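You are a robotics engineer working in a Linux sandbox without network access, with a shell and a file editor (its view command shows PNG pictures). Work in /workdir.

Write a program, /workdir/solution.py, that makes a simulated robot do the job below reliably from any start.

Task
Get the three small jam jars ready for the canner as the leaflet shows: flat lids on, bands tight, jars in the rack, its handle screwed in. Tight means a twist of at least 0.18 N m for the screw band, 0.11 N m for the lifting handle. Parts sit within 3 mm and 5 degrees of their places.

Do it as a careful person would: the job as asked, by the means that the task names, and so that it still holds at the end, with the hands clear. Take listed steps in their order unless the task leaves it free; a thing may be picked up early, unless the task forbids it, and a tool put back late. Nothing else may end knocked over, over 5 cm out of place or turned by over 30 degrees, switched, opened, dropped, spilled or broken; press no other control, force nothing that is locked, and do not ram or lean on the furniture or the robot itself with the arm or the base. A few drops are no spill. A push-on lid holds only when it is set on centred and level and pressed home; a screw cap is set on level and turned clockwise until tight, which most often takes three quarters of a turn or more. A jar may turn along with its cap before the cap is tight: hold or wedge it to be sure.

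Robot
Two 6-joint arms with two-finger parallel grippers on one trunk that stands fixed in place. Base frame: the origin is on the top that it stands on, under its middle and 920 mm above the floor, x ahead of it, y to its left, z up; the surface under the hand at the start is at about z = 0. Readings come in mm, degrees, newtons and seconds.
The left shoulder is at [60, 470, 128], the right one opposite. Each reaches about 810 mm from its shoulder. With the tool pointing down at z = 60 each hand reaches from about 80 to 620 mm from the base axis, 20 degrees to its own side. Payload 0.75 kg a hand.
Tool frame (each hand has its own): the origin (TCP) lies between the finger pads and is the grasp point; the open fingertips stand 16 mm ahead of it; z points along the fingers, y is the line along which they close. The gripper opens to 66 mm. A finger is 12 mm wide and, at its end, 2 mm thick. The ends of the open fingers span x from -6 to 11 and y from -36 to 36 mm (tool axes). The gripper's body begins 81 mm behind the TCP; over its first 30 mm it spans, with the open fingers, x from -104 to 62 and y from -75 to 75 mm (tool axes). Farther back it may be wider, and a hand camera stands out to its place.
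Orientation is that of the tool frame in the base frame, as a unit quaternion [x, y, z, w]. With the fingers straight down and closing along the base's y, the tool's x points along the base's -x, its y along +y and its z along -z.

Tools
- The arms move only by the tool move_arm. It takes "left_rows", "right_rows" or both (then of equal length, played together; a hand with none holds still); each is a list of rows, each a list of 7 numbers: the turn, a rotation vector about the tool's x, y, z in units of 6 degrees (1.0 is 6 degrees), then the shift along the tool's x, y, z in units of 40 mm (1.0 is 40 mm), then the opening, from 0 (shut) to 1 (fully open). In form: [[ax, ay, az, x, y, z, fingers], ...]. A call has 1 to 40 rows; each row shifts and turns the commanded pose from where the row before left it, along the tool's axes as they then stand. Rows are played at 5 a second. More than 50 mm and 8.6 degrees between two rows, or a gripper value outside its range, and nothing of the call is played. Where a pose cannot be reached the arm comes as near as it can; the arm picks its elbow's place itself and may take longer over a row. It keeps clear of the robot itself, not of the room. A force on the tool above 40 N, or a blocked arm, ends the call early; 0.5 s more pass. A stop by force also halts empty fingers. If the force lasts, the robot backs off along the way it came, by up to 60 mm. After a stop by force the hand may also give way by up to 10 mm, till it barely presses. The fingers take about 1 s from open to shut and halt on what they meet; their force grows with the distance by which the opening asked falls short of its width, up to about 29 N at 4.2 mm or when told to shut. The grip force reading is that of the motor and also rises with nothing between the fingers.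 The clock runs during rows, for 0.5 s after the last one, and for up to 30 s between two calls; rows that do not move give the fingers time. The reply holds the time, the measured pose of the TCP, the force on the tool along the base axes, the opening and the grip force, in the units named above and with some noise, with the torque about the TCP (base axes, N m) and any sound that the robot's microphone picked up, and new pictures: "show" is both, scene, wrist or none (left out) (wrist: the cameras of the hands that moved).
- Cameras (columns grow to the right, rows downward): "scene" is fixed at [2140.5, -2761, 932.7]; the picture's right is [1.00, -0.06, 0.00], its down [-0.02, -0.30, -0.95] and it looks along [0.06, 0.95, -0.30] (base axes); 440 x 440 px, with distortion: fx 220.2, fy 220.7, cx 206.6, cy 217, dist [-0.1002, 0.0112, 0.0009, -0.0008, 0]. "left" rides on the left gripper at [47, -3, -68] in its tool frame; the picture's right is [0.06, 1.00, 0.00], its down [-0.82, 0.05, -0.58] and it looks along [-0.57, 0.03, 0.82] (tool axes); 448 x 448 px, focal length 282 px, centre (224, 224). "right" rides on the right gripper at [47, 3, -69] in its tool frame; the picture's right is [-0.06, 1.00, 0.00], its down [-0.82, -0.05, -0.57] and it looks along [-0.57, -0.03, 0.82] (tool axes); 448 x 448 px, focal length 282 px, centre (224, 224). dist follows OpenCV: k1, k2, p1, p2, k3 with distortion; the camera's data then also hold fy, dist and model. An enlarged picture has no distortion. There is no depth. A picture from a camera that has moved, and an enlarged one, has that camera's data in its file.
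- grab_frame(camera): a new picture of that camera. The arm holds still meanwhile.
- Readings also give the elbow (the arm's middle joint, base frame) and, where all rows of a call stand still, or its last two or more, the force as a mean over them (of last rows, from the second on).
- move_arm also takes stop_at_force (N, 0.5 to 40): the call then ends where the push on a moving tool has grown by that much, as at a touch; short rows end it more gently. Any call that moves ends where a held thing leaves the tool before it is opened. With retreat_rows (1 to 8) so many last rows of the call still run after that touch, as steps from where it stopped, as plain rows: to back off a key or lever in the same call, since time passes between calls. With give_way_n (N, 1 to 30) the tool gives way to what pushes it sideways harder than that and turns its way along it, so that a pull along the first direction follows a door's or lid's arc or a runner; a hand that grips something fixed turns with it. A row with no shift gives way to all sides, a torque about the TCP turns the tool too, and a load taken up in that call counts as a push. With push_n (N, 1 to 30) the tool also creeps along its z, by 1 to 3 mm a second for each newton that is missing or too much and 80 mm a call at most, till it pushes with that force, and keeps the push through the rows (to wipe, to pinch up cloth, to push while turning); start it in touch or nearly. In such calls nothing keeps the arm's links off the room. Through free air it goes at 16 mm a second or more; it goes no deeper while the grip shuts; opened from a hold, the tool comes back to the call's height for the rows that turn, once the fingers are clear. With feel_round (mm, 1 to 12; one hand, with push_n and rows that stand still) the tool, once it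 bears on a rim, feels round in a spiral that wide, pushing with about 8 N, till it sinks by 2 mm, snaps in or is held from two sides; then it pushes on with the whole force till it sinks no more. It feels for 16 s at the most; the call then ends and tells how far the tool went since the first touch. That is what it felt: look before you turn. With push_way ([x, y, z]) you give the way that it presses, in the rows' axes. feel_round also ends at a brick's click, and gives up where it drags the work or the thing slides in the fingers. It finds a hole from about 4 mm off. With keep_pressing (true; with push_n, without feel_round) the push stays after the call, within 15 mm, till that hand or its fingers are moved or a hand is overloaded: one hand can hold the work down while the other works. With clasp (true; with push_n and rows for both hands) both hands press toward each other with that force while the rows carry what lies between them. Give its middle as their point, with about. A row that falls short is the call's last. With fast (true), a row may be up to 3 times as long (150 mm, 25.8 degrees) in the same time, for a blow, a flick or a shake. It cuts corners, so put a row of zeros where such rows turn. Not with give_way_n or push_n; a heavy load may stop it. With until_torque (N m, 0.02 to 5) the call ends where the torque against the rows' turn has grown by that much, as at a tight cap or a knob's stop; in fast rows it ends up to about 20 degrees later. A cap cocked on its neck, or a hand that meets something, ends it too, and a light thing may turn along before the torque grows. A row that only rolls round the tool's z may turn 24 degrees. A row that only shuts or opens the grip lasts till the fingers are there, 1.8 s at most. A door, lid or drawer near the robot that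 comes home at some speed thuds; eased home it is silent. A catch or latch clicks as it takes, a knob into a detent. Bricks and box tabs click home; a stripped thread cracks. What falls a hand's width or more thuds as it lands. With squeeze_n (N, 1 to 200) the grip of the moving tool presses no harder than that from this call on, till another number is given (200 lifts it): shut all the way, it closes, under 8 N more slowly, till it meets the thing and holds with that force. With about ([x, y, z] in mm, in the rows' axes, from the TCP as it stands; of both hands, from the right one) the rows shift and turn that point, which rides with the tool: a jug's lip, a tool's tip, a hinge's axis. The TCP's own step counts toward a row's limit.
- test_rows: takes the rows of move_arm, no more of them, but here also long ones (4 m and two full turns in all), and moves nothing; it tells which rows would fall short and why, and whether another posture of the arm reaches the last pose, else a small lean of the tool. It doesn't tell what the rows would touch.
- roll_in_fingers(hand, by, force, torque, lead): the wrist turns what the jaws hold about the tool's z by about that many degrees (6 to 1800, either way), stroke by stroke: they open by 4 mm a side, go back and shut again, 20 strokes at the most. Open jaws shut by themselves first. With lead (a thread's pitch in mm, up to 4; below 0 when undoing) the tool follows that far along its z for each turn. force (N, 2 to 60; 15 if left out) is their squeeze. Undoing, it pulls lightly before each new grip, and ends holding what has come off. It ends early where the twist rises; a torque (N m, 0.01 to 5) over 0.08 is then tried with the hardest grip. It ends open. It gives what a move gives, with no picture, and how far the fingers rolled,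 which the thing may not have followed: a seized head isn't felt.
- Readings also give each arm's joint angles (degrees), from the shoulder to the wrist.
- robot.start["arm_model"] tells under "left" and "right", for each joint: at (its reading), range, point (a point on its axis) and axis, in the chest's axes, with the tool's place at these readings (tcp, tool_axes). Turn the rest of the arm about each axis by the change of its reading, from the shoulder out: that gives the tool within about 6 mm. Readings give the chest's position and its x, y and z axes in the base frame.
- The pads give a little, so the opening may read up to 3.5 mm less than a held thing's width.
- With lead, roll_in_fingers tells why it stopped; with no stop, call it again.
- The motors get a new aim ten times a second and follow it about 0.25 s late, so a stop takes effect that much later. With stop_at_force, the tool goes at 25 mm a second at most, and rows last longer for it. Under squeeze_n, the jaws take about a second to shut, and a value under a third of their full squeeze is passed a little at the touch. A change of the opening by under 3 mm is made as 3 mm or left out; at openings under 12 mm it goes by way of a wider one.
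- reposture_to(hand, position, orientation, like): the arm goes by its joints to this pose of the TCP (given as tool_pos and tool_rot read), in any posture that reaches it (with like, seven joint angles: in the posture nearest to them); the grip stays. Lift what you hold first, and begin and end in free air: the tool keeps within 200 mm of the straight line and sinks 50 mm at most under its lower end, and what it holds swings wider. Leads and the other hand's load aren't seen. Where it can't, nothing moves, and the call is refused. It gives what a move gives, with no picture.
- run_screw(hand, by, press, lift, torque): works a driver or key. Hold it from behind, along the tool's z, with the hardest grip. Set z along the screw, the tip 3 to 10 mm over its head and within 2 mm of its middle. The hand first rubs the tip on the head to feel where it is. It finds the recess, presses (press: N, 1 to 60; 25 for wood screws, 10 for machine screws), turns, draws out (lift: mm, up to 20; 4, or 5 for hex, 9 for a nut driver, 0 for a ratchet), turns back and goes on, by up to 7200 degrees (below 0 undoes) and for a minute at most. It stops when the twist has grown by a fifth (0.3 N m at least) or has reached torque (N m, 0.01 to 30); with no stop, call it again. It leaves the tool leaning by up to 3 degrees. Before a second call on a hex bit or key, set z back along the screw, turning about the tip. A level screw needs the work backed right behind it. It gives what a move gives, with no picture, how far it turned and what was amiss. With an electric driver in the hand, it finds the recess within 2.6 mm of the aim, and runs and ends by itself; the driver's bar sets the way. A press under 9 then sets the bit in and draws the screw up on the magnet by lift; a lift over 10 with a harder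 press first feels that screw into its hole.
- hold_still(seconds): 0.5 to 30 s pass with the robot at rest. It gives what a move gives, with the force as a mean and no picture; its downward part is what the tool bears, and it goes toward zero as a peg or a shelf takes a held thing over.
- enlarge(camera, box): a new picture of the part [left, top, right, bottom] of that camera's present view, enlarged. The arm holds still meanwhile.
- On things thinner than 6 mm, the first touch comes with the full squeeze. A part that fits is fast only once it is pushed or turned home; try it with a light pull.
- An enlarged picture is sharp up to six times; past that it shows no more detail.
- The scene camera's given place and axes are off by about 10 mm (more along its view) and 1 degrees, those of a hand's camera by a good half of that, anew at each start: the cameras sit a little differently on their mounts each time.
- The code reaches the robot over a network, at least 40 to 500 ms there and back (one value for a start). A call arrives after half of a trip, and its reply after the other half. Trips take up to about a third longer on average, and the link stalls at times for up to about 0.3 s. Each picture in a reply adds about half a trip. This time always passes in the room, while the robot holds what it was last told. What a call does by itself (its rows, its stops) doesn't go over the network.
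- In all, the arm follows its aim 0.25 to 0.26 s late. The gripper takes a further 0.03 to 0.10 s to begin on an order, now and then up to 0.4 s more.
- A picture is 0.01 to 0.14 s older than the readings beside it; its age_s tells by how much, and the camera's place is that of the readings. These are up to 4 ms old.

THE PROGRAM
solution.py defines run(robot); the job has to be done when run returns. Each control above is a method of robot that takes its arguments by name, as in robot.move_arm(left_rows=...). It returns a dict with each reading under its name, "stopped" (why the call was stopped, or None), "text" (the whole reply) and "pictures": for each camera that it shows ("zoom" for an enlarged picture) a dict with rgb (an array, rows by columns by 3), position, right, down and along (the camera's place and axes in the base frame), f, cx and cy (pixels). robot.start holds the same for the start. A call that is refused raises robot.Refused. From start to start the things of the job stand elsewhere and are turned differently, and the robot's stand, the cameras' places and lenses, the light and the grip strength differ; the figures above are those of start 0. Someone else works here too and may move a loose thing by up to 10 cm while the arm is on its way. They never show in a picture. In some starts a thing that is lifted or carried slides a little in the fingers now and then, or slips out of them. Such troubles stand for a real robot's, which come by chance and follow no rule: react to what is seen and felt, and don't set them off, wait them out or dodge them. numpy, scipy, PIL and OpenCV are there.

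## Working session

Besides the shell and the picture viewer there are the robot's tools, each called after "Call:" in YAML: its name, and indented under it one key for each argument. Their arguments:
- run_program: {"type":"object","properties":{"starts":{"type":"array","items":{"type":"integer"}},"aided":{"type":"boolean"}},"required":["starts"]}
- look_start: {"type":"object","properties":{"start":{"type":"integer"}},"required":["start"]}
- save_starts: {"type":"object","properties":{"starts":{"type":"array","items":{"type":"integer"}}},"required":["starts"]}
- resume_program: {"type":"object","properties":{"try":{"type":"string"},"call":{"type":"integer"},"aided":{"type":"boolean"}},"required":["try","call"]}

Start 0 reads:
time_s: 0.0
left_tool_pos: [366.1, 445.4, 270.0]
left_tool_rot: [0.0, 1.0, 0.001, -0.004]
left_ft_force: [0.2, -0.5, -0.2]
left_moment: [-0.01, 0.02, 0.0]
left_opening: 66.0
left_grip_force: 0.0
left_joint angles: [4.6, -9.2, 0.0, 92.3, -0.1, 97.4, 4.6]
left_elbow: [71.1, 469.1, 434.2]
right_tool_pos: [396.0, -470.2, 204.6]
right_tool_rot: [-0.001, 1.0, 0.002, -0.004]
right_ft_force: [0.5, -0.2, -0.1]
right_moment: [-0.02, -0.04, -0.02]
right_opening: 66.0
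right_grip_force: 0.1
right_joint angles: [-0.1, -3.8, 0.0, 99.0, 0.2, 85.4, -0.3]
right_elbow: [98.9, -470.0, 431.0]
chest position: [0.1, -0.0, 127.9]
chest axes: [[1.0, 0.0, 0.0], [0.0, 1.0, 0.0], [0.0, 0.0, 1.0]]
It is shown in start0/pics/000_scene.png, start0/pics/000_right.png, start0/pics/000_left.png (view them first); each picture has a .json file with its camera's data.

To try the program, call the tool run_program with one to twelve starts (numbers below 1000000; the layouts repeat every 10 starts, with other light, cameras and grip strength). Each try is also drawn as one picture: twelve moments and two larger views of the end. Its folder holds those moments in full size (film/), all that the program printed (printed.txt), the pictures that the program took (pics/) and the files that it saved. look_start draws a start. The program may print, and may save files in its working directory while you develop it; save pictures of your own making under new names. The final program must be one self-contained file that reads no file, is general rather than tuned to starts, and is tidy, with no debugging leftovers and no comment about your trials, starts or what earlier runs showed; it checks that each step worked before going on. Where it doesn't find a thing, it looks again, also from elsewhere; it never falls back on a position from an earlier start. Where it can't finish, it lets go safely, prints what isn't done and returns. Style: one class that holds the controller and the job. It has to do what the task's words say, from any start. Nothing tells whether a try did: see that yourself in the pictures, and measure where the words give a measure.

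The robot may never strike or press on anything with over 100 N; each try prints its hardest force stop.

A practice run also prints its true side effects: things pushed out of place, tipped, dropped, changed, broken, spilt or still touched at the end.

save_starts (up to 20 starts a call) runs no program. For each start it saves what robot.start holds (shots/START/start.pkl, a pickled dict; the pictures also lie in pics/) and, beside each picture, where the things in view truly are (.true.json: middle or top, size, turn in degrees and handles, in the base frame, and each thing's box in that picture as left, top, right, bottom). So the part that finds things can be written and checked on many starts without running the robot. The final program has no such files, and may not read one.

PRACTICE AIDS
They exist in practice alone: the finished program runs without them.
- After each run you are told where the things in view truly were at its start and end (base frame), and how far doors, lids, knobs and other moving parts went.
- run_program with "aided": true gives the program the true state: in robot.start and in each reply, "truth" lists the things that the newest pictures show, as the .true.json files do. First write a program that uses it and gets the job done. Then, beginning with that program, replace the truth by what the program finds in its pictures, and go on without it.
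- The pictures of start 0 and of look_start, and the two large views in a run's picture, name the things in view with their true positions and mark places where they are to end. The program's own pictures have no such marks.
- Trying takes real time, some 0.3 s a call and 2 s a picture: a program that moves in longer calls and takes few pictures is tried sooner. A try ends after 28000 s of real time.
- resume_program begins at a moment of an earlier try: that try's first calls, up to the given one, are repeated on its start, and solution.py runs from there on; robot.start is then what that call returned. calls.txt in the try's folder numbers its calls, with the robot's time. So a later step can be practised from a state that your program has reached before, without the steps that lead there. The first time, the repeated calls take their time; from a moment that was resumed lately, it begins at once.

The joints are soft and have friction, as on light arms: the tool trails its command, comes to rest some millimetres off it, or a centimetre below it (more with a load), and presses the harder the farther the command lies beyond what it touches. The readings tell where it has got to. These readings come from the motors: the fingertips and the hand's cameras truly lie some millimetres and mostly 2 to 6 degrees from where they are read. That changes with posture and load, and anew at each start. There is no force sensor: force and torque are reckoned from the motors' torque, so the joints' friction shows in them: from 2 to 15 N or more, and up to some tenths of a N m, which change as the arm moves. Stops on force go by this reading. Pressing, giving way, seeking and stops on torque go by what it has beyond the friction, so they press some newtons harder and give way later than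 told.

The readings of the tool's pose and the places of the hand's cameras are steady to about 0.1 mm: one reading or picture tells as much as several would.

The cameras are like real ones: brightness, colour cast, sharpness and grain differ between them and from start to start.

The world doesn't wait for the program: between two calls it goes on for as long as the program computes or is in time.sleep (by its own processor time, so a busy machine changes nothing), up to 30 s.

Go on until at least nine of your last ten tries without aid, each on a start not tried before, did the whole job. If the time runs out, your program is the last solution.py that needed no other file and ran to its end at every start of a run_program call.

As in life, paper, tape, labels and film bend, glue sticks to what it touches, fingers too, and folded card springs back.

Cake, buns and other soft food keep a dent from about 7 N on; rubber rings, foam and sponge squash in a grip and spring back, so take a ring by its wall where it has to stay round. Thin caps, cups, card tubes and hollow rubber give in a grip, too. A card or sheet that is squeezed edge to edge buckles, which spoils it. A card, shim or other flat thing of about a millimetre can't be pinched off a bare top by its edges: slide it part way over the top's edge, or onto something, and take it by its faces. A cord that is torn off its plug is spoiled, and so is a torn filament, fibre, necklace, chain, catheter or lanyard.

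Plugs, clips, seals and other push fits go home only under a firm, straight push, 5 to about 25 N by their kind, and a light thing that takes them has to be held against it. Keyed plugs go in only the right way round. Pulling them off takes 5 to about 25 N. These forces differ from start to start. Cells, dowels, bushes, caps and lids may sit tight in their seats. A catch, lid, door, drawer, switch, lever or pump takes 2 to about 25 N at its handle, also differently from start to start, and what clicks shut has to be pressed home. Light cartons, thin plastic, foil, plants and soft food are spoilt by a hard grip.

```bash
cd /workdir; ls -laR . | head -50; nproc; free -g; python3 -c "import cv2, scipy, numpy; print(cv2.__version__, scipy.__version__, numpy.__version__)"; cat start0/pics/*.json
```

```text
.:
total 16
drwxr-xr-x  4 agent agent 4096 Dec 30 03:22 .
drwxr-xr-x 22 root  root  4096 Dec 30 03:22 ..
drwxr-xr-x  2 agent agent 4096 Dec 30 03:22 pics
drwxr-xr-x  3 agent agent 4096 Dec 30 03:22 start0

./pics:
total 8
drwxr-xr-x 2 agent agent 4096 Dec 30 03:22 .
drwxr-xr-x 4 agent agent 4096 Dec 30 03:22 ..

./start0:
total 12
drwxr-xr-x 3 agent agent 4096 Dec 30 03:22 .
drwxr-xr-x 4 agent agent 4096 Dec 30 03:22 ..
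drwxr-xr-x 2 agent agent 4096 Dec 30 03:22 pics

./start0/pics:
total 844
drwxr-xr-x 2 agent agent   4096 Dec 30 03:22 .
drwxr-xr-x 3 agent agent   4096 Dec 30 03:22 ..
-rw-r--r-- 1 agent agent    195 Jan  1  1970 000_left.json
-rw-r--r-- 1 agent agent 258777 Jan  1  1970 000_left.png
-rw-r--r-- 1 agent agent    197 Jan  1  1970 000_right.json
-rw-r--r-- 1 agent agent 276768 Jan  1  1970 000_right.png
-rw-r--r-- 1 agent agent    275 Jan  1  1970 000_scene.json
-rw-r--r-- 1 agent agent 300394 Jan  1  1970 000_scene.png
2
               total        used        free      shared  buff/cache   available
Mem:               3           0           3           0           0           3
Swap:              0           0           0
4.12.0 1.16.1 2.3.5
{"position": [319.6, 442.2, 339.0], "right": [-0.0606, 0.9981, 0.0021], "down": [0.8217, 0.0487, 0.5678], "along": [0.5667, 0.0362, -0.8231], "f": 282.4, "cx": 224.0, "cy": 224.0, "age_s": 0.092}{"position": [349.5, -467.7, 274.0], "right": [0.0567, 0.9984, 0.0016], "down": [0.8223, -0.0476, 0.5671], "along": [0.5662, -0.0308, -0.8237], "f": 282.4, "cx": 224.0, "cy": 224.0, "age_s": 0.106}{"position": [2140.5, -2761.0, 932.7], "right": [0.998, -0.0633, 0.0], "down": [-0.019, -0.2986, -0.9542], "along": [0.0604, 0.9523, -0.2992], "f": 220.2, "cx": 206.6, "cy": 217.0, "fy": 220.7, "dist": [-0.1002, 0.0112, 0.0009, -0.0008, 0], "model": "radial", "age_s": 0.103}
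```

View /workdir/start0/pics/000_scene.png

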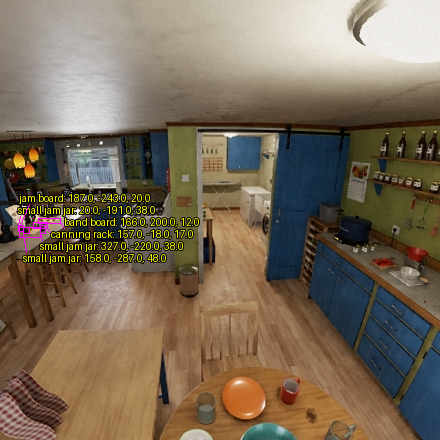

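View /workdir/start0/pics/000_right.png

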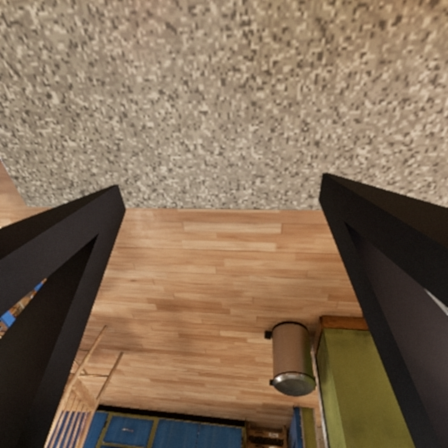

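View /workdir/start0/pics/000_left.png

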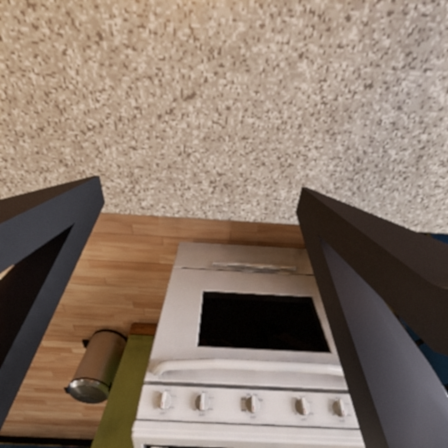

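Call:
save_starts:
  starts: [0,1,2,3,4,5,6,7,8,9]

```text
shots/0: start.pkl, pics/000_scene.true.json, pics/000_right.true.json, pics/000_left.true.json
shots/1: start.pkl, pics/000_scene.true.json, pics/000_right.true.json, pics/000_left.true.json
shots/2: start.pkl, pics/000_scene.true.json, pics/000_right.true.json, pics/000_left.true.json
shots/3: start.pkl, pics/000_scene.true.json, pics/000_right.true.json, pics/000_left.true.json
shots/4: start.pkl, pics/000_scene.true.json, pics/000_right.true.json, pics/000_left.true.json
shots/5: start.pkl, pics/000_scene.true.json, pics/000_right.true.json, pics/000_left.true.json
shots/6: start.pkl, pics/000_scene.true.json, pics/000_right.true.json, pics/000_left.true.json
shots/7: start.pkl, pics/000_scene.true.json, pics/000_right.true.json, pics/000_left.true.json
shots/8: start.pkl, pics/000_scene.true.json, pics/000_right.true.json, pics/000_left.true.json
shots/9: start.pkl, pics/000_scene.true.json, pics/000_right.true.json, pics/000_left.true.json
```

Call:
look_start:
  start: 1

```text
time_s: 0.0
left_tool_pos: [300.5, 469.8, 326.1]
left_tool_rot: [0.0, 1.0, 0.001, -0.003]
left_ft_force: [0.3, 0.2, -0.4]
left_moment: [-0.02, 0.05, 0.02]
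left_opening: 66.0
left_grip_force: 0.2
left_joint angles: [0.1, -19.3, 0.0, 90.8, -0.1, 108.9, 0.1]
left_elbow: [16.8, 470.1, 430.9]
right_tool_pos: [258.6, -381.2, 336.7]
right_tool_rot: [0.001, 1.0, -0.002, -0.003]
right_ft_force: [0.5, 0.2, 0.7]
right_moment: [-0.04, 0.01, 0.02]
right_opening: 66.0
right_grip_force: 0.1
right_joint angles: [24.2, -22.6, 0.0, 91.4, -0.1, 111.6, 24.2]
right_elbow: [5.1, -494.9, 428.0]
chest position: [0.0, 0.0, 127.9]
chest axes: [[1.0, -0.0004, 0.0], [0.0004, 1.0, 0.0], [0.0, 0.0, 1.0]]
pictures: runs/002_start1/pics/000_scene.png, runs/002_start1/pics/000_right.png, runs/002_start1/pics/000_left.png
```

```bash
cd /workdir; for i in 0 1 2 3 4 5 6 7 8 9; do echo == $i; for c in scene left right; do echo -n "$c: "; cat shots/$i/pics/000_$c.true.json; echo; done; done | cut -c1-2500; python3 -c "
import pickle
d=pickle.load(open('shots/0/start.pkl','rb'))
for k,v in d.items():
    if k!='pictures': print(k, repr(v))
print({k:{a:(b if a!='rgb' else b.shape) for a,b in v.items()} for k,v in d['pictures'].items()})
"
```

```text
== 0
scene: {"time_s": 0.0, "things": [{"name": "canning rack", "centre": [157.0, -18.0, 17.0], "size": [170.0, 170.0, 33.0], "yaw": 93.0, "tilt": 0, "foot_top_z": [0.0, 33.0], "box": [33, 222, 47, 228]}, {"name": "small jam jar", "centre": [327.0, -220.0, 38.0], "size": [56.0, 56.0, 76.0], "yaw": -46.0, "tilt": 0, "foot_top_z": [0.0, 76.0], "box": [40, 225, 45, 233]}, {"name": "small jam jar", "centre": [20.0, -191.0, 38.0], "size": [56.0, 56.0, 76.0], "yaw": 45.0, "tilt": 0, "foot_top_z": [0.0, 76.0], "box": [18, 225, 23, 231]}, {"name": "small jam jar", "centre": [158.0, -287.0, 48.0], "size": [56.0, 56.0, 76.0], "yaw": 97.0, "tilt": 0, "foot_top_z": [10.0, 86.0], "box": [23, 227, 29, 233]}, {"name": "jam board",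 "centre": [187.0, -243.0, 20.0], "size": [200.0, 200.0, 40.0], "yaw": 97.0, "tilt": 0, "foot_top_z": [0.0, 40.0], "box": [19, 227, 40, 237]}, {"name": "band board", "centre": [166.0, 200.0, 12.0], "size": [190.0, 240.0, 24.0], "yaw": 96.0, "tilt": 0, "foot_top_z": [0.0, 24.0], "box": [38, 218, 60, 223]}]}
left: {"time_s": 0.0, "things": [{"name": "canning rack", "centre": [157.0, -18.0, 17.0], "size": [170.0, 170.0, 33.0], "yaw": 93.0, "tilt": 0, "foot_top_z": [0.0, 33.0]}, {"name": "small jam jar", "centre": [327.0, -220.0, 38.0], "size": [56.0, 56.0, 76.0], "yaw": -46.0, "tilt": 0, "foot_top_z": [0.0, 76.0]}, {"name": "small jam jar", "centre": [20.0, -191.0, 38.0], "size": [56.0, 56.0, 76.0], "yaw": 45.0, "tilt": 0, "foot_top_z": [0.0, 76.0]}, {"name": "small jam jar", "centre": [158.0, -287.0, 48.0], "size": [56.0, 56.0, 76.0], "yaw": 97.0, "tilt": 0, "foot_top_z": [10.0, 86.0]}, {"name": "jam board", "centre": [187.0, -243.0, 20.0], "size": [200.0, 200.0, 40.0], "yaw": 97.0, "tilt": 0, "foot_top_z": [0.0, 40.0]}, {"name": "band board", "centre": [166.0, 200.0, 12.0], "size": [190.0, 240.0, 24.0], "yaw": 96.0, "tilt": 0, "foot_top_z": [0.0, 24.0]}]}
right: {"time_s": 0.0, "things": [{"name": "canning rack", "centre": [157.0, -18.0, 17.0], "size": [170.0, 170.0, 33.0], "yaw": 93.0, "tilt": 0, "foot_top_z": [0.0, 33.0]}, {"name": "small jam jar", "centre": [327.0, -220.0, 38.0], "size": [56.0, 56.0, 76.0], "yaw": -46.0, "tilt": 0, "foot_top_z": [0.0, 76.0]}, {"name": "small jam jar", "centre": [20.0, -191.0, 38.0], "size": [56.0, 56.0, 76.0], "yaw": 45.0, "tilt": 0, "foot_top_z": [0.0, 76.0]}, {"name": "small jam jar", "centre": [158.0, -287.0, 48.0], "size": [56.0, 56.0, 76.0], "yaw": 97.0, "tilt": 0, "foot_top_z": [10.0, 86.0]}, {"name": "jam board", "centre": [187.0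, -243.0, 20.0], "size": [200.0, 200.0, 40.0], "yaw": 97.0, "tilt": 0, "foot_top_z": [0.0, 40.0]}, {"name": "band board", "centre": [166.0, 200.0, 12.0], "size": [190.0, 240.0, 24.0], "yaw": 96.0, "tilt": 0, "foot_top_z": [0.0, 24.0]}]}
== 1
scene: {"time_s": 0.0, "things": [{"name": "canning rack", "centre": [260.0, -73.0, 17.0], "size": [170.0, 170.0, 33.0], "yaw": -99.0, "tilt": 0, "foot_top_z": [0.0, 33.0]}, {"name": "flat lid", "centre": [171.0, -235.0, 26.0], "size": [49.0, 49.0, 4.0], "yaw": -90.0, "tilt": 0, "foot_top_z": [24.0, 29.0]}, {"name": "flat lid", "centre": [256.0, -235.0, 26.0], "size": [49.0, 49.0, 4.0], "yaw": -90.0, "tilt": 0, "foot_top_z": [24.0, 29.0]}, {"name": "flat lid", "centre": [341.0, -235.0, 26.0], "size": [49.0, 49.0, 4.0], "yaw": -90.0, "tilt": 0, "foot_top_z": [24.0, 29.0]}, {"name": "screw band", "centre": [263.0, -420.0, 8.0], "size": [57.0, 57.0, 15.0], "yaw": 165.0, "tilt": 0, "foot_top_z": [0.0, 15.0]}, {"name": "screw band", "centre": [348.0, -311.0, 18.0], "size": [57.0, 57.0, 15.0], "yaw": 59.0, "tilt": 0, "foot_top_z": [10.0, 25.0]}, {"name": "band board", "centre": [256.0, -285.0, 12.0], "size": [190.0, 240.0, 24.0], "yaw": -90.0, "tilt": 0, "foot_top_z": [0.0, 24.0]}, {"name": "canning rack leaflet", "centre": [575.0, -245.0, 133.0], "size": [420.0, 193.0, 265.0], "yaw": -86.0, "tilt": 0, "foot_top_z": [0.0, 265.0], "box": [35, 189, 64, 209]}]}
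left: {"time_s": 0.0, "things": [{"name": "canning rack", "centre": [260.0, -73.0, 17.0], "size": [170.0, 170.0, 33.0], "yaw": -99.0, "tilt": 0, "foot_top_z": [0.0, 33.0]}, {"name": "flat lid", "centre": [171.0, -235.0, 26.0], "size": [49.0, 49.0, 4.0], "yaw": -90.0, "tilt": 0, "foot_top_z": [24.0, 29.0]}, {"name": "flat lid", "centre": [256.0, -235.0, 26.0], "size": [49.0, 49.0, 4.0], "yaw": -90.0, "tilt": 0, "foot_top_z": [24.0, 29.0]}, {"name": "flat lid", "centre": [341.0, -235.0, 26.0], "size": [49.0, 49.0, 4.0], "yaw": -90.0, "tilt": 0, "foot_top_z": [24.0, 29.0]}, {"name": "screw band", "centre": [263.0, -420.0, 8.0], "size": [57.0, 57.0, 15.0], "yaw": 165.0, "tilt": 0, "foot_top_z": [0.0, 15.0]}, {"name": "screw band", "centre": [348.0, -311.0, 18.0], "size": [57.0, 57.0, 15.0], "yaw": 59.0, "tilt": 0, "foot_top_z": [10.0, 25.0]}, {"name": "band board", "centre": [256.0, -285.0, 12.0], "size": [190.0, 240.0, 24.0], "yaw": -90.0, "tilt": 0, "foot_top_z": [0.0, 24.0]}, {"name": "canning rack leaflet", "centre": [575.0, -245.0, 133.0], "size": [420.0, 193.0, 265.0], "yaw": -86.0, "tilt": 0, "foot_top_z": [0.0, 265.0]}]}
right: {"time_s": 0.0, "things": [{"name": "canning rack", "centre": [260.0, -73.0, 17.0], "size": [170.0, 170.0, 33.0], "yaw": -99.0, "tilt": 0, "foot_top_z": [0.0, 33.0], "box": [384, 5, 448, 145]}, {"name": "flat lid", "centre": [171.0, -235.0, 26.0], "size": [49.0, 49.0, 4.0], "yaw": -90.0, "tilt": 0, "foot_top_z": [24.0, 29.0], "box": [326, 0, 370, 21]}, {"name": "flat lid", "centre": [256.0, -235.0, 26.0], "size": [49.0, 49.0, 4.0], "yaw": -90.0, "tilt": 0, "foot_top_z": [24.0, 29.0], "box": [315, 58, 356, 102]}, {"name": "flat lid", "centre": [341.0, -235.0, 26.0], "size": [49.0, 49.0, 4.0], "yaw": -90.0, "tilt": 0, "foot_top_z": [24.0, 29.0],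 "box": [306, 130, 342, 164]}, {"name": "screw band", "centre": [263.0, -420.0, 8.0], "size": [57.0, 57.0, 15.0], "yaw": 165.0, "tilt": 0, "foot_top_z": [0.0, 15.0], "box": [165, 65, 210, 114]}, {"name": "screw band", "centre": [348.0, -311.0, 18.0], "size": [57.0, 57.0, 15.0], "yaw": 59.0, "tilt": 0, "foot_top_z": [10.0, 25.0], "box": [248, 132, 289, 173]}, {"name": "band board", "centre": [256.0, -285.0, 12.0], "size": [190.0, 240.0, 24.0], "yaw": -90.0, "tilt": 0, "foot_top_z": [0.0, 24.0], "box": [215, 0, 381, 171]}, {"name": "canning rack leaflet", "centre": [575.0, -245.0, 133.0], "size": [420.0, 193.0, 265.0], "yaw": -86.0, "tilt": 0, "foot_top_z": [0.0, 265.0], "box": [177, 220, 448, 448]}]}
== 2
scene: {"time_s": 0.0, "things": [{"name": "canning rack", "centre": [144.0, -30.0, 17.0], "size": [170.0, 170.0, 33.0], "yaw": 90.0, "tilt": 0, "foot_top_z": [0.0, 33.0], "box": [39, 205, 51, 209]}, {"name": "screw band", "centre": [207.0, 302.0, 8.0], "size": [57.0, 57.0, 15.0], "yaw": 92.0, "tilt": 0, "foot_top_z": [0.0, 15.0]}, {"name": "jam board", "centre": [161.0, -232.0, 20.0], "size": [200.0, 200.0, 40.0], "yaw": 91.0, "tilt": 0, "foot_top_z": [0.0, 40.0], "box": [24, 208, 45, 215]}]}
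left: {"time_s": 0.0, "things": [{"name": "canning rack", "centre": [144.0, -30.0, 17.0], "size": [170.0, 170.0, 33.0], "yaw": 90.0, "tilt": 0, "foot_top_z": [0.0, 33.0]}, {"name": "screw band", "centre": [207.0, 302.0, 8.0], "size": [57.0, 57.0, 15.0], "yaw": 92.0, "tilt": 0, "foot_top_z": [0.0, 15.0], "box": [29, 0, 69, 8]}, {"name": "jam board", "centre": [161.0, -232.0, 20.0], "size": [200.0, 200.0, 40.0], "yaw": 91.0, "tilt": 0, "foot_top_z": [0.0, 40.0]}]}
right: {"time_s": 0.0, "things": [{"name": "canning rack", "centre": [144.0, -30.0, 17.0], "size": [170.0, 170.0, 33.0], "yaw": 90.0, "tilt": 0, "foot_top_z": [0.0, 33.0]}, {"name": "screw band", "centre": [207.0, 302.0, 8.0], "size": [57.0, 57.0, 15.0], "yaw": 92.0, "tilt": 0, "foot_top_z": [0.0, 15.0]}, {"name": "jam board", "centre": [161.0, -232.0, 20.0], "size": [200.0, 200.0, 40.0], "yaw": 91.0, "tilt": 0, "foot_top_z": [0.0, 40.0]}]}
== 3
scene: {"time_s": 0.0, "things": [{"name": "canning rack", "centre": [261.0, -69.0, 17.0], "size": [170.0, 170.0, 33.0], "yaw": -93.0, "tilt": 0, "foot_top_z": [0.0, 33.0], "box": [187, 150, 244, 204]}, {"name": "small jam jar", "centre": [87.0, 159.0, 38.0], "size": [56.0, 56.0, 76.0], "yaw": 55.0, "tilt": 0, "foot_top_z": [0.0, 76.0], "box": [120, 223, 148, 251]}, {"name": "flat lid", "centre": [197.0, -278.0, 26.0], "size": [49.0, 49.0, 4.0], "yaw": -88.0, "tilt": 0, "foot_top_z": [24.0, 29.0], "box": [282, 182, 299, 198]}, {"name": "small jam jar", "centre": [244.0, 280.0, 42.0], "size": [56.0, 56.0, 76.0], "yaw": -140.0, "tilt": 12, "foot_top_z": [-3.0, 88.0], "box": [78, 172, 109, 199]}, {"name": "flat lid", "centre": [282.0, -275.0, 26.0], "size": [49.0, 49.0, 4.0], "yaw": -88.0, "tilt": 0, "foot_top_z": [24.0, 29.0], "box": [276, 157, 292, 172]}, {"name": "small jam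 jar", "centre": [271.0, 190.0, 48.0], "size": [56.0, 56.0, 76.0], "yaw": -90.0, "tilt": 0, "foot_top_z": [10.0, 86.0], "box": [112, 158, 138, 189]}, {"name": "flat lid", "centre": [367.0, -273.0, 26.0], "size": [49.0, 49.0, 4.0], "yaw": -88.0, "tilt": 0, "foot_top_z": [24.0, 29.0], "box": [269, 135, 285, 149]}, {"name": "screw band", "centre": [418.0, -451.0, 8.0], "size": [57.0, 57.0, 15.0], "yaw": 11.0, "tilt": 0, "foot_top_z": [0.0, 15.0], "box": [314, 124, 332, 140]}, {"name": "screw band", "centre": [184.0, -356.0, 18.0], "size": [57.0, 57.0, 15.0], "yaw": -96.0, "tilt": 0, "foot_top_z": [10.0, 25.0], "box": [305, 185, 326, 204]}, {"name": "screw band", "centre": [405.0, -113.0, 8.0], "size": [57.0, 57.0, 15.0], "yaw": 150.0, "tilt": 0, "foot_top_z": [0.0, 15.0], "box": [216, 131, 234, 147]}, {"name": "lifting handle", "centre": [271.0, 90.0, 75.0], "size": [32.0, 32.0, 129.0], "yaw": -90.0, "tilt": 0, "foot_top_z": [10.0, 139.0], "box": [147, 147, 163, 176]}, {"name": "band board", "centre": [284.0, -325.0, 12.0], "size": [190.0, 240.0, 24.0], "yaw": -88.0, "tilt": 0, "foot_top_z": [0.0, 24.0], "box": [260, 133, 337, 206]}, {"name": "canning rack leaflet", "centre": [578.0, -264.0, 133.0], "size": [420.0, 193.0, 265.0], "yaw": -88.0, "tilt": 0, "foot_top_z": [0.0, 265.0], "box": [200, 9, 353, 128]}, {"name": "jam board", "centre": [236.0, 150.0, 20.0], "size": [200.0, 200.0, 40.0], "yaw": -90.0, "tilt": 0, "foot_top_z": [0.0, 40.0], "box": [106, 159, 177, 226]}]}
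left: {"time_s": 0.0, "things": [{"name": "canning rack", "centre": [261.0, -69.0, 17.0], "size": [170.0, 170.0, 33.0], "yaw": -93.0, "tilt": 0, "foot_top_z": [0.0, 33.0]}, {"name": "small jam jar", "centre": [87.0, 159.0, 38.0], "size": [56.0, 56.0, 76.0], "yaw": 55.0, "tilt": 0, "foot_top_z": [0.0, 76.0]}, {"name": "flat lid", "centre": [197.0, -278.0, 26.0], "size": [49.0, 49.0, 4.0], "yaw": -88.0, "tilt": 0, "foot_top_z": [24.0, 29.0]}, {"name": "small jam jar", "centre": [244.0, 280.0, 42.0], "size": [56.0, 56.0, 76.0], "yaw": -140.0, "tilt": 12, "foot_top_z": [-3.0, 88.0]}, {"name": "flat lid", "centre": [282.0, -275.0, 26.0], "size": [49.0, 49.0, 4.0], "yaw": -88.0, "tilt": 0, "foot_top_z": [24.0, 29.0]}, {"name": "small jam jar", "centre": [271.0, 190.0, 48.0], "size": [56.0, 56.0, 76.0], "yaw": -90.0, "tilt": 0, "foot_top_z": [10.0, 86.0]}, {"name": "flat lid", "centre": [367.0, -273.0, 26.0], "size": [49.0, 49.0, 4.0], "yaw": -88.0, "tilt": 0, "foot_top_z": [24.0, 29.0]}, {"name": "screw band", "centre": [418.0, -451.0, 8.0], "size": [57.0, 57.0, 15.0], "yaw": 11.0, "tilt": 0, "foot_top_z": [0.0, 15.0]}, {"name": "screw band", "centre": [184.0, -356.0, 18.0], "size": [57.0, 57.0, 15.0], "yaw": -96.0, "tilt": 0, "foot_top_z": [10.0, 25.0]}, {"name": "screw band", "centre": [405.0, -113.0, 8.0], "size": [57.0, 57.0, 15.0], "yaw": 150.0, "tilt": 0, "foot_top_z": [0.0, 15.0]}, {"name": "lifting handle", "centre": [271.0, 90.0, 75.0], "size": [32.0, 32.0, 129.0], "yaw": -90.0, "tilt": 0, "foot_top_z": [10.0, 139.0]}, {"name": "band board", "centre": [284.0, -325.0, 12.0], "size": [190.0, 240.0, 24.0], "yaw": -88.0, "tilt": 0, "foot_top_z": [0.0, 24.0]}, {"name": "canning rack leaflet", "centre": [578.0, -264.0, 133.0], "size": [420.0, 193.0, 265.0], "yaw": -88.0, "tilt":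 0, "foot_top_z": [0.0, 265.0]}, {"name": "jam board", "centre": [236.0, 150.0, 20.0], "size": [200.0, 200.0, 40.0], "yaw": -90.0, "tilt": 0, "foot_top_z": [0.0, 40.0]}]}
right: {"time_s": 0.0, "things": [{"name": "canning rack", "centre": [261.0, -69.0, 17.0], "size": [170.0, 170.0, 33.0], "yaw": -93.0, "tilt": 0, "foot_top_z": [0.0, 33.0]}, {"name": "small jam jar", "centre": [87.0, 159.0, 38.0], "size": [56.0, 56.0, 76.0], "yaw": 55.0, "tilt": 0, "foot_top_z": [0.0, 76.0]}, {"name": "flat lid", "centre": [197.0, -278.0, 26.0], "size": [49.0, 49.0, 4.0], "yaw": -88.0, "tilt": 0, "foot_top_z": [24.0, 29.0]}, {"name": "small jam jar", "centre": [244.0, 280.0, 42.0], "size": [56.0, 56.0, 76.0], "yaw": -140.0, "tilt": 12, "foot_top_z": [-3.0, 88.0]}, {"name": "flat lid", "centre": [282.0, -275.0, 26.0], "size": [49.0, 49.0, 4.0], "yaw": -88.0, "tilt": 0, "foot_top_z": [24.0, 29.0]}, {"name": "small jam jar", "centre": [271.0, 190.0, 48.0], "size": [56.0, 56.0, 76.0], "yaw": -90.0, "tilt": 0, "foot_top_z": [10.0, 86.0]}, {"name": "flat lid", "centre": [367.0, -273.0, 26.0], "size": [49.0, 49.0, 4.0], "yaw": -88.0, "tilt": 0, "foot_top_z": [24.0, 29.0], "box": [351, 41, 403, 96]}, {"name": "screw band", "centre": [418.0, -451.0, 8.0], "size": [57.0, 57.0, 15.0], "yaw": 11.0, "tilt": 0, "foot_top_z": [0.0, 15.0], "box": [178, 86, 227, 140]}, {"name": "screw band", "centre": [184.0, -356.0, 18.0], "size": [57.0, 57.0, 15.0], "yaw": -96.0, "tilt": 0, "foot_top_z": [10.0, 25.0]}, {"name": "screw band", "centre": [405.0, -113.0, 8.0], "size": [57.0, 57.0, 15.0], "yaw": 150.0, "tilt": 0, "foot_top_z": [0.0, 15.0]}, {"name": "lifting handle", "centre": [271.0, 90.0, 75.0], "size": [32.0, 32.0, 129.0], "yaw": -90.0, "tilt": 0, "foot_top_z": [10.0, 139.0]}, {"name": "band board", "centre":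 [284.0, -325.0, 12.0], "size": [190.0, 240.0, 24.0], "yaw": -88.0, "tilt": 0, "foot_top_z": [0.0, 24.0], "box": [233, 0, 432, 104]}, {"name": "canning rack leaflet", "centre": [578.0, -264.0, 133.0], "size": [420.0, 193.0, 265.0], "yaw": -88.0, "tilt": 0, "foot_top_z": [0.0, 265.0], "box": [172, 164, 448, 448]}, {"name": "jam board", "centre": [236.0, 150.0, 20.0], "size": [200.0, 200.0, 40.0], "yaw": -90.0, "tilt": 0, "foot_top_z": [0.0, 40.0]}]}
== 4
scene: {"time_s": 0.0, "things": [{"name": "flat lid", "centre": [325.0, -232.0, 26.0], "size": [49.0, 49.0, 4.0], "yaw": -76.0, "tilt": 0, "foot_top_z": [24.0, 29.0]}, {"name": "screw band", "centre": [316.0, -382.0, 18.0], "size": [57.0, 57.0, 15.0], "yaw": 68.0, "tilt": 0, "foot_top_z": [10.0, 25.0]}, {"name": "canning rack leaflet", "centre": [572.0, -278.0, 133.0], "size": [420.0, 193.0, 265.0], "yaw": -85.0, "tilt": 0, "foot_top_z": [0.0, 265.0], "box": [51, 144, 82, 165]}, {"name": "band board", "centre": [254.0, -301.0, 12.0], "size": [190.0, 240.0, 24.0], "yaw": -76.0, "tilt": 0, "foot_top_z": [0.0, 24.0], "box": [72, 161, 90, 166]}]}
left: {"time_s": 0.0, "things": [{"name": "flat lid", "centre": [325.0, -232.0, 26.0], "size": [49.0, 49.0, 4.0], "yaw": -76.0, "tilt": 0, "foot_top_z": [24.0, 29.0]}, {"name": "screw band", "centre": [316.0, -382.0, 18.0], "size": [57.0, 57.0, 15.0], "yaw": 68.0, "tilt": 0, "foot_top_z": [10.0, 25.0]}, {"name": "canning rack leaflet", "centre": [572.0, -278.0, 133.0], "size": [420.0, 193.0, 265.0], "yaw": -85.0, "tilt": 0, "foot_top_z": [0.0, 265.0]}, {"name": "band board", "centre": [254.0, -301.0, 12.0], "size": [190.0, 240.0, 24.0], "yaw": -76.0, "tilt": 0, "foot_top_z": [0.0, 24.0]}]}
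< truncated lines 20-27 >
...56.0, 56.0, 76.0], "yaw": -79.0, "tilt": 0, "foot_top_z": [0.0, 76.0]}, {"name": "band board", "centre": [130.0, 169.0, 12.0], "size": [190.0, 240.0, 24.0], "yaw": 91.0, "tilt": 0, "foot_top_z": [0.0, 24.0]}, {"name": "jam board", "centre": [160.0, -247.0, 20.0], "size": [200.0, 200.0, 40.0], "yaw": 90.0, "tilt": 0, "foot_top_z": [0.0, 40.0]}]}
right: {"time_s": 0.0, "things": [{"name": "canning rack", "centre": [151.0, -44.0, 17.0], "size": [170.0, 170.0, 33.0], "yaw": 90.0, "tilt": 0, "foot_top_z": [0.0, 33.0]}, {"name": "small jam jar", "centre": [205.0, -414.0, 28.0], "size": [56.0, 56.0, 76.0], "yaw": 173.0, "tilt": 90, "foot_top_z": [-3.0, 59.0]}, {"name": "small jam jar", "centre": [290.0, -15.0, 38.0], "size": [56.0, 56.0, 76.0], "yaw": -79.0, "tilt": 0, "foot_top_z": [0.0, 76.0]}, {"name": "band board", "centre": [130.0, 169.0, 12.0], "size": [190.0, 240.0, 24.0], "yaw": 91.0, "tilt": 0, "foot_top_z": [0.0, 24.0]}, {"name": "jam board", "centre": [160.0, -247.0, 20.0], "size": [200.0, 200.0, 40.0], "yaw": 90.0, "tilt": 0, "foot_top_z": [0.0, 40.0]}]}
== 7
scene: {"time_s": 0.0, "things": [{"name": "canning rack", "centre": [150.0, -32.0, 17.0], "size": [170.0, 170.0, 33.0], "yaw": 90.0, "tilt": 0, "foot_top_z": [0.0, 33.0], "box": [34, 230, 49, 235]}, {"name": "small jam jar", "centre": [317.0, -105.0, 38.0], "size": [56.0, 56.0, 76.0], "yaw": 82.0, "tilt": 0, "foot_top_z": [0.0, 76.0], "box": [51, 229, 57, 235]}, {"name": "flat lid", "centre": [260.0, 198.0, 26.0], "size": [49.0, 49.0, 4.0], "yaw": 108.0, "tilt": 0, "foot_top_z": [24.0, 29.0]}, {"name": "small jam jar", "centre": [272.0, -366.0, 43.0], "size": [56.0, 56.0, 76.0], "yaw": -97.0, "tilt": 13, "foot_top_z": [-1.0, 87.0], "box": [36, 233, 43, 241]}, {"name": "flat lid", "centre":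 [179.0, 171.0, 26.0], "size": [49.0, 49.0, 4.0], "yaw": 108.0, "tilt": 0, "foot_top_z": [24.0, 29.0]}, {"name": "small jam jar", "centre": [153.0, -276.0, 48.0], "size": [56.0, 56.0, 76.0], "yaw": 89.0, "tilt": 0, "foot_top_z": [10.0, 86.0], "box": [29, 232, 36, 239]}, {"name": "screw band", "centre": [262.0, 282.0, 18.0], "size": [57.0, 57.0, 15.0], "yaw": 121.0, "tilt": 0, "foot_top_z": [10.0, 25.0]}, {"name": "jam board", "centre": [189.0, -237.0, 20.0], "size": [200.0, 200.0, 40.0], "yaw": 89.0, "tilt": 0, "foot_top_z": [0.0, 40.0], "box": [24, 233, 50, 241]}, {"name": "band board", "centre": [164.0, 219.0, 12.0], "size": [190.0, 240.0, 24.0], "yaw": 108.0, "tilt": 0, "foot_top_z": [0.0, 24.0], "box": [40, 227, 61, 232]}]}
left: {"time_s": 0.0, "things": [{"name": "canning rack", "centre": [150.0, -32.0, 17.0], "size": [170.0, 170.0, 33.0], "yaw": 90.0, "tilt": 0, "foot_top_z": [0.0, 33.0]}, {"name": "small jam jar", "centre": [317.0, -105.0, 38.0], "size": [56.0, 56.0, 76.0], "yaw": 82.0, "tilt": 0, "foot_top_z": [0.0, 76.0]}, {"name": "flat lid", "centre": [260.0, 198.0, 26.0], "size": [49.0, 49.0, 4.0], "yaw": 108.0, "tilt": 0, "foot_top_z": [24.0, 29.0], "box": [104, 72, 141, 112]}, {"name": "small jam jar", "centre": [272.0, -366.0, 43.0], "size": [56.0, 56.0, 76.0], "yaw": -97.0, "tilt": 13, "foot_top_z": [-1.0, 87.0]}, {"name": "flat lid", "centre": [179.0, 171.0, 26.0], "size": [49.0, 49.0, 4.0], "yaw": 108.0, "tilt": 0, "foot_top_z": [24.0, 29.0], "box": [66, 0, 109, 43]}, {"name": "small jam jar", "centre": [153.0, -276.0, 48.0], "size": [56.0, 56.0, 76.0], "yaw": 89.0, "tilt": 0, "foot_top_z": [10.0, 86.0]}, {"name": "screw band", "centre": [262.0, 282.0, 18.0], "size": [57.0, 57.0, 15.0], "yaw": 121.0, "tilt": 0, "foot_top_z": [10.0, 25.0], "box": [164,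 70, 206, 116]}, {"name": "jam board", "centre": [189.0, -237.0, 20.0], "size": [200.0, 200.0, 40.0], "yaw": 89.0, "tilt": 0, "foot_top_z": [0.0, 40.0]}, {"name": "band board", "centre": [164.0, 219.0, 12.0], "size": [190.0, 240.0, 24.0], "yaw": 108.0, "tilt": 0, "foot_top_z": [0.0, 24.0], "box": [47, 0, 232, 124]}]}
right: {"time_s": 0.0, "things": [{"name": "canning rack", "centre": [150.0, -32.0, 17.0], "size": [170.0, 170.0, 33.0], "yaw": 90.0, "tilt": 0, "foot_top_z": [0.0, 33.0]}, {"name": "small jam jar", "centre": [317.0, -105.0, 38.0], "size": [56.0, 56.0, 76.0], "yaw": 82.0, "tilt": 0, "foot_top_z": [0.0, 76.0]}, {"name": "flat lid", "centre": [260.0, 198.0, 26.0], "size": [49.0, 49.0, 4.0], "yaw": 108.0, "tilt": 0, "foot_top_z": [24.0, 29.0]}, {"name": "small jam jar", "centre": [272.0, -366.0, 43.0], "size": [56.0, 56.0, 76.0], "yaw": -97.0, "tilt": 13, "foot_top_z": [-1.0, 87.0]}, {"name": "flat lid", "centre": [179.0, 171.0, 26.0], "size": [49.0, 49.0, 4.0], "yaw": 108.0, "tilt": 0, "foot_top_z": [24.0, 29.0]}, {"name": "small jam jar", "centre": [153.0, -276.0, 48.0], "size": [56.0, 56.0, 76.0], "yaw": 89.0, "tilt": 0, "foot_top_z": [10.0, 86.0]}, {"name": "screw band", "centre": [262.0, 282.0, 18.0], "size": [57.0, 57.0, 15.0], "yaw": 121.0, "tilt": 0, "foot_top_z": [10.0, 25.0]}, {"name": "jam board", "centre": [189.0, -237.0, 20.0], "size": [200.0, 200.0, 40.0], "yaw": 89.0, "tilt": 0, "foot_top_z": [0.0, 40.0]}, {"name": "band board", "centre": [164.0, 219.0, 12.0], "size": [190.0, 240.0, 24.0], "yaw": 108.0, "tilt": 0, "foot_top_z": [0.0, 24.0]}]}
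== 8
scene: {"time_s": 0.0, "things": [{"name": "flat lid", "centre": [341.0, -235.0, 26.0], "size": [49.0, 49.0, 4.0], "yaw": -90.0, "tilt": 0, "foot_top_z": [24.0, 29.0]}, {"name": "screw band", "centre": [382.0, -421.0, 8.0], "size": [57.0, 57.0, 15.0], "yaw": 113.0, "tilt": 0, "foot_top_z": [0.0, 15.0]}, {"name": "canning rack leaflet", "centre": [555.0, -242.0, 133.0], "size": [420.0, 193.0, 265.0], "yaw": -84.0, "tilt": 0, "foot_top_z": [0.0, 265.0]}, {"name": "band board", "centre": [256.0, -285.0, 12.0], "size": [190.0, 240.0, 24.0], "yaw": -90.0, "tilt": 0, "foot_top_z": [0.0, 24.0]}]}
left: {"time_s": 0.0, "things": [{"name": "flat lid", "centre": [341.0, -235.0, 26.0], "size": [49.0, 49.0, 4.0], "yaw": -90.0, "tilt": 0, "foot_top_z": [24.0, 29.0]}, {"name": "screw band", "centre": [382.0, -421.0, 8.0], "size": [57.0, 57.0, 15.0], "yaw": 113.0, "tilt": 0, "foot_top_z": [0.0, 15.0]}, {"name": "canning rack leaflet", "centre": [555.0, -242.0, 133.0], "size": [420.0, 193.0, 265.0], "yaw": -84.0, "tilt": 0, "foot_top_z": [0.0, 265.0]}, {"name": "band board", "centre": [256.0, -285.0, 12.0], "size": [190.0, 240.0, 24.0], "yaw": -90.0, "tilt": 0, "foot_top_z": [0.0, 24.0]}]}
right: {"time_s": 0.0, "things": [{"name": "flat lid", "centre": [341.0, -235.0, 26.0], "size": [49.0, 49.0, 4.0], "yaw": -90.0, "tilt": 0, "foot_top_z": [24.0, 29.0], "box": [352, 25, 401, 79]}, {"name": "screw band", "centre": [382.0, -421.0, 8.0], "size": [57.0, 57.0, 15.0], "yaw": 113.0, "tilt": 0, "foot_top_z": [0.0, 15.0], "box": [183, 62, 230, 114]}, {"name": "canning rack leaflet", "centre": [555.0, -242.0, 133.0], "size": [420.0, 193.0, 265.0], "yaw": -84.0, "tilt": 0, "foot_top_z": [0.0, 265.0], "box": [171, 141, 448, 406]}, {"name": "band board", "centre": [256.0, -285.0, 12.0], "size":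 [190.0, 240.0, 24.0], "yaw": -90.0, "tilt": 0, "foot_top_z": [0.0, 24.0], "box": [240, 0, 426, 85]}]}
== 9
scene: {"time_s": 0.0, "things": [{"name": "canning rack", "centre": [280.0, -28.0, 17.0], "size": [170.0, 170.0, 33.0], "yaw": -91.0, "tilt": 0, "foot_top_z": [0.0, 33.0], "box": [52, 198, 63, 202]}, {"name": "flat lid", "centre": [254.0, -207.0, 26.0], "size": [49.0, 49.0, 4.0], "yaw": -96.0, "tilt": 0, "foot_top_z": [24.0, 29.0]}, {"name": "flat lid", "centre": [339.0, -215.0, 26.0], "size": [49.0, 49.0, 4.0], "yaw": -96.0, "tilt": 0, "foot_top_z": [24.0, 29.0]}, {"name": "screw band", "centre": [265.0, -391.0, 8.0], "size": [57.0, 57.0, 15.0], "yaw": -159.0, "tilt": 0, "foot_top_z": [0.0, 15.0]}, {"name": "screw band", "centre": [397.0, -316.0, 8.0], "size": [57.0, 57.0, 15.0], "yaw": -19.0, "tilt": 0, "foot_top_z": [0.0, 15.0]}, {"name": "band board", "centre": [250.0, -257.0, 12.0], "size": [190.0, 240.0, 24.0], "yaw": -96.0, "tilt": 0, "foot_top_z": [0.0, 24.0]}, {"name": "canning rack leaflet", "centre": [580.0, -227.0, 133.0], "size": [420.0, 193.0, 265.0], "yaw": -92.0, "tilt": 0, "foot_top_z": [0.0, 265.0], "box": [38, 179, 69, 201]}, {"name": "jam board", "centre": [216.0, 198.0, 20.0], "size": [200.0, 200.0, 40.0], "yaw": -100.0, "tilt": 0, "foot_top_z": [0.0, 40.0], "box": [44, 200, 53, 207]}]}
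left: {"time_s": 0.0, "things": [{"name": "canning rack", "centre": [280.0, -28.0, 17.0], "size": [170.0, 170.0, 33.0], "yaw": -91.0, "tilt": 0, "foot_top_z": [0.0, 33.0]}, {"name": "flat lid", "centre": [254.0, -207.0, 26.0], "size": [49.0, 49.0, 4.0], "yaw": -96.0, "tilt": 0, "foot_top_z": [24.0, 29.0]}, {"name": "flat lid", "centre": [339.0, -215.0, 26.0], "size": [49.0, 49.0, 4.0], "yaw": -96.0, "tilt": 0, "foot_top_z": [24.0, 29.0]}, {"name": "screw band", "centre": [265.0, -391.0, 8.0], "size": [57.0, 57.0, 15.0], "yaw": -159.0, "tilt": 0, "foot_top_z": [0.0, 15.0]}, {"name": "screw band", "centre": [397.0, -316.0, 8.0], "size": [57.0, 57.0, 15.0], "yaw": -19.0, "tilt": 0, "foot_top_z": [0.0, 15.0]}, {"name": "band board", "centre": [250.0, -257.0, 12.0], "size": [190.0, 240.0, 24.0], "yaw": -96.0, "tilt": 0, "foot_top_z": [0.0, 24.0]}, {"name": "canning rack leaflet", "centre": [580.0, -227.0, 133.0], "size": [420.0, 193.0, 265.0], "yaw": -92.0, "tilt": 0, "foot_top_z": [0.0, 265.0]}, {"name": "jam board", "centre": [216.0, 198.0, 20.0], "size": [200.0, 200.0, 40.0], "yaw": -100.0, "tilt": 0, "foot_top_z": [0.0, 40.0]}]}
right: {"time_s": 0.0, "things": [{"name": "canning rack", "centre": [280.0, -28.0, 17.0], "size": [170.0, 170.0, 33.0], "yaw": -91.0, "tilt": 0, "foot_top_z": [0.0, 33.0]}, {"name": "flat lid", "centre": [254.0, -207.0, 26.0], "size": [49.0, 49.0, 4.0], "yaw": -96.0, "tilt": 0, "foot_top_z": [24.0, 29.0], "box": [363, 0, 418, 47]}, {"name": "flat lid", "centre": [339.0, -215.0, 26.0], "size": [49.0, 49.0, 4.0], "yaw": -96.0, "tilt": 0, "foot_top_z": [24.0, 29.0], "box": [346, 84, 391, 130]}, {"name": "screw band", "centre": [265.0, -391.0, 8.0], "size": [57.0, 57.0, 15.0], "yaw": -159.0, "tilt": 0, "foot_top_z": [0.0, 15.0], "box": [181, 27, 233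, 88]}, {"name": "screw band", "centre": [397.0, -316.0, 8.0], "size": [57.0, 57.0, 15.0], "yaw": -19.0, "tilt": 0, "foot_top_z": [0.0, 15.0], "box": [258, 138, 301, 181]}, {"name": "band board", "centre": [250.0, -257.0, 12.0], "size": [190.0, 240.0, 24.0], "yaw": -96.0, "tilt": 0, "foot_top_z": [0.0, 24.0], "box": [240, 0, 430, 139]}, {"name": "canning rack leaflet", "centre": [580.0, -227.0, 133.0], "size": [420.0, 193.0, 265.0], "yaw": -92.0, "tilt": 0, "foot_top_z": [0.0, 265.0], "box": [206, 194, 448, 448]}, {"name": "jam board", "centre": [216.0, 198.0, 20.0], "size": [200.0, 200.0, 40.0], "yaw": -100.0, "tilt": 0, "foot_top_z": [0.0, 40.0]}]}
stopped None
text 'time_s: 0.0\nleft_tool_pos: [366.1, 445.4, 270.0]\nleft_tool_rot: [0.0, 1.0, 0.001, -0.004]\nleft_ft_force: [0.2, -0.5, -0.2]\nleft_moment: [-0.01, 0.02, 0.0]\nleft_opening: 66.0\nleft_grip_force: 0.0\nleft_joint angles: [4.6, -9.2, 0.0, 92.3, -0.1, 97.4, 4.6]\nleft_elbow: [71.1, 469.1, 434.2]\nright_tool_pos: [396.0, -470.2, 204.6]\nright_tool_rot: [-0.001, 1.0, 0.002, -0.004]\nright_ft_force: [0.5, -0.2, -0.1]\nright_moment: [-0.02, -0.04, -0.02]\nright_opening: 66.0\nright_grip_force: 0.1\nright_joint angles: [-0.1, -3.8, 0.0, 99.0, 0.2, 85.4, -0.3]\nright_elbow: [98.9, -470.0, 431.0]\nchest position: [0.1, -0.0, 127.9]\nchest axes: [[1.0, 0.0, 0.0], [0.0, 1.0, 0.0], [0.0, 0.0, 1.0]]'
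time_s 0.0
left_tool_pos [366.1, 445.4, 270.0]
left_tool_rot [0.0, 1.0, 0.001, -0.004]
left_ft_force [0.2, -0.5, -0.2]
left_moment [-0.01, 0.02, 0.0]
left_opening 66.0
left_grip_force 0.0
left_joint angles [4.6, -9.2, 0.0, 92.3, -0.1, 97.4, 4.6]
left_elbow [71.1, 469.1, 434.2]
right_tool_pos [396.0, -470.2, 204.6]
right_tool_rot [-0.001, 1.0, 0.002, -0.004]
right_ft_force [0.5, -0.2, -0.1]
right_moment [-0.02, -0.04, -0.02]
right_opening 66.0
right_grip_force 0.1
right_joint angles [-0.1, -3.8, 0.0, 99.0, 0.2, 85.4, -0.3]
right_elbow [98.9, -470.0, 431.0]
chest position [0.1, -0.0, 127.9]
chest axes [[1.0, 0.0, 0.0], [0.0, 1.0, 0.0], [0.0, 0.0, 1.0]]
arm_model {'left': {'at': [4.65, -9.18, 0.0, 92.29, -0.08, 97.41, 4.57], 'range': [[-175.0, 175.0], [-104.0, 70.0], [0.0, 0.0], [2.0, 178.0], [-175.0, 175.0], [-105.0, 126.0], [-175.0, 175.0]], 'point': [[60.0, 470.0, -48.0], [60.0, 470.0, 0.0], [60.0, 470.0, 0.0], [70.9, 469.1, 305.7], [268.8, 453.0, 329.7], [367.7, 445.0, 341.7], [366.8, 445.2, 237.0]], 'axis': [[0.0, 0.0, -1.0], [0.081, 0.9967, 0.0], [0.0, 0.0, 0.0], [0.081, 0.9967, 0.0], [-0.9895, 0.0804, -0.12], [0.0808, 0.9967, 0.0013], [0.0089, -0.002, 1.0]], 'slides': [False, False, False, False, False, False, False], 'tcp': [366.0, 445.4, 142.0], 'tool_axes': [[-1.0, 0.0003, 0.0081], [0.0003, 1.0, 0.002], [-0.0081, 0.002, -1.0]]}, 'right': {'at': [-0.11, -3.85, 0.0, 98.99, 0.16, 85.43, -0.26], 'range': [[-175.0, 175.0], [-104.0, 70.0], [0.0, 0.0], [2.0, 178.0], [-175.0, 175.0], [-105.0, 126.0], [-175.0, 175.0]], 'point': [[60.0, -470.0, -48.0], [60.0, -470.0, 0.0], [60.0, -470.0, 0.0], [99.3, -470.1, 303.4], [298.5, -470.5, 285.4], [398.1, -470.6, 276.5], [397.0, -470.3, 171.7]], 'axis': [[0.0, 0.0, 1.0], [0.0019, 1.0, 0.0], [0.0, 0.0, 0.0], [0.0019, 1.0, 0.0], [0.996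, -0.0019, -0.0896], [0.0022, 1.0, 0.0029], [-0.01, 0.0029, -0.9999]], 'slides': [False, False, False, False, False, False, False], 'tcp': [396.1, -470.1, 76.7], 'tool_axes': [[-1.0, -0.0017, 0.0092], [-0.0016, 1.0, 0.0029], [-0.0092, 0.0029, -1.0]]}}
{'scene': {'position': array([ 2140.5, -2761. ,   932.7]), 'right': array([ 0.998 , -0.0633,  0.    ]), 'down': array([-0.019 , -0.2986, -0.9542]), 'along': array([ 0.0604,  0.9523, -0.2992]), 'f': 220.2, 'cx': 206.6, 'cy': 217.0, 'fy': 220.7, 'dist': array([-0.1002,  0.0112,  0.0009, -0.0008,  0.    ]), 'model': 'radial', 'age_s': 0.103, 'rgb': (440, 440, 3)}, 'right': {'position': array([ 349.5, -467.7,  274. ]), 'right': array([0.0567, 0.9984, 0.0016]), 'down': array([ 0.8223, -0.0476,  0.5671]), 'along': array([ 0.5662, -0.0308, -0.8237]), 'f': 282.4, 'cx': 224.0, 'cy': 224.0, 'age_s': 0.106, 'rgb': (448, 448, 3)}, 'left': {'position': array([319.6, 442.2, 339. ]), 'right': array([-0.0606,  0.9981,  0.0021]), 'down': array([0.8217, 0.0487, 0.5678]), 'along': array([ 0.5667,  0.0362, -0.8231]), 'f': 282.4, 'cx': 224.0, 'cy': 224.0, 'age_s': 0.092, 'rgb': (448, 448, 3)}}
```

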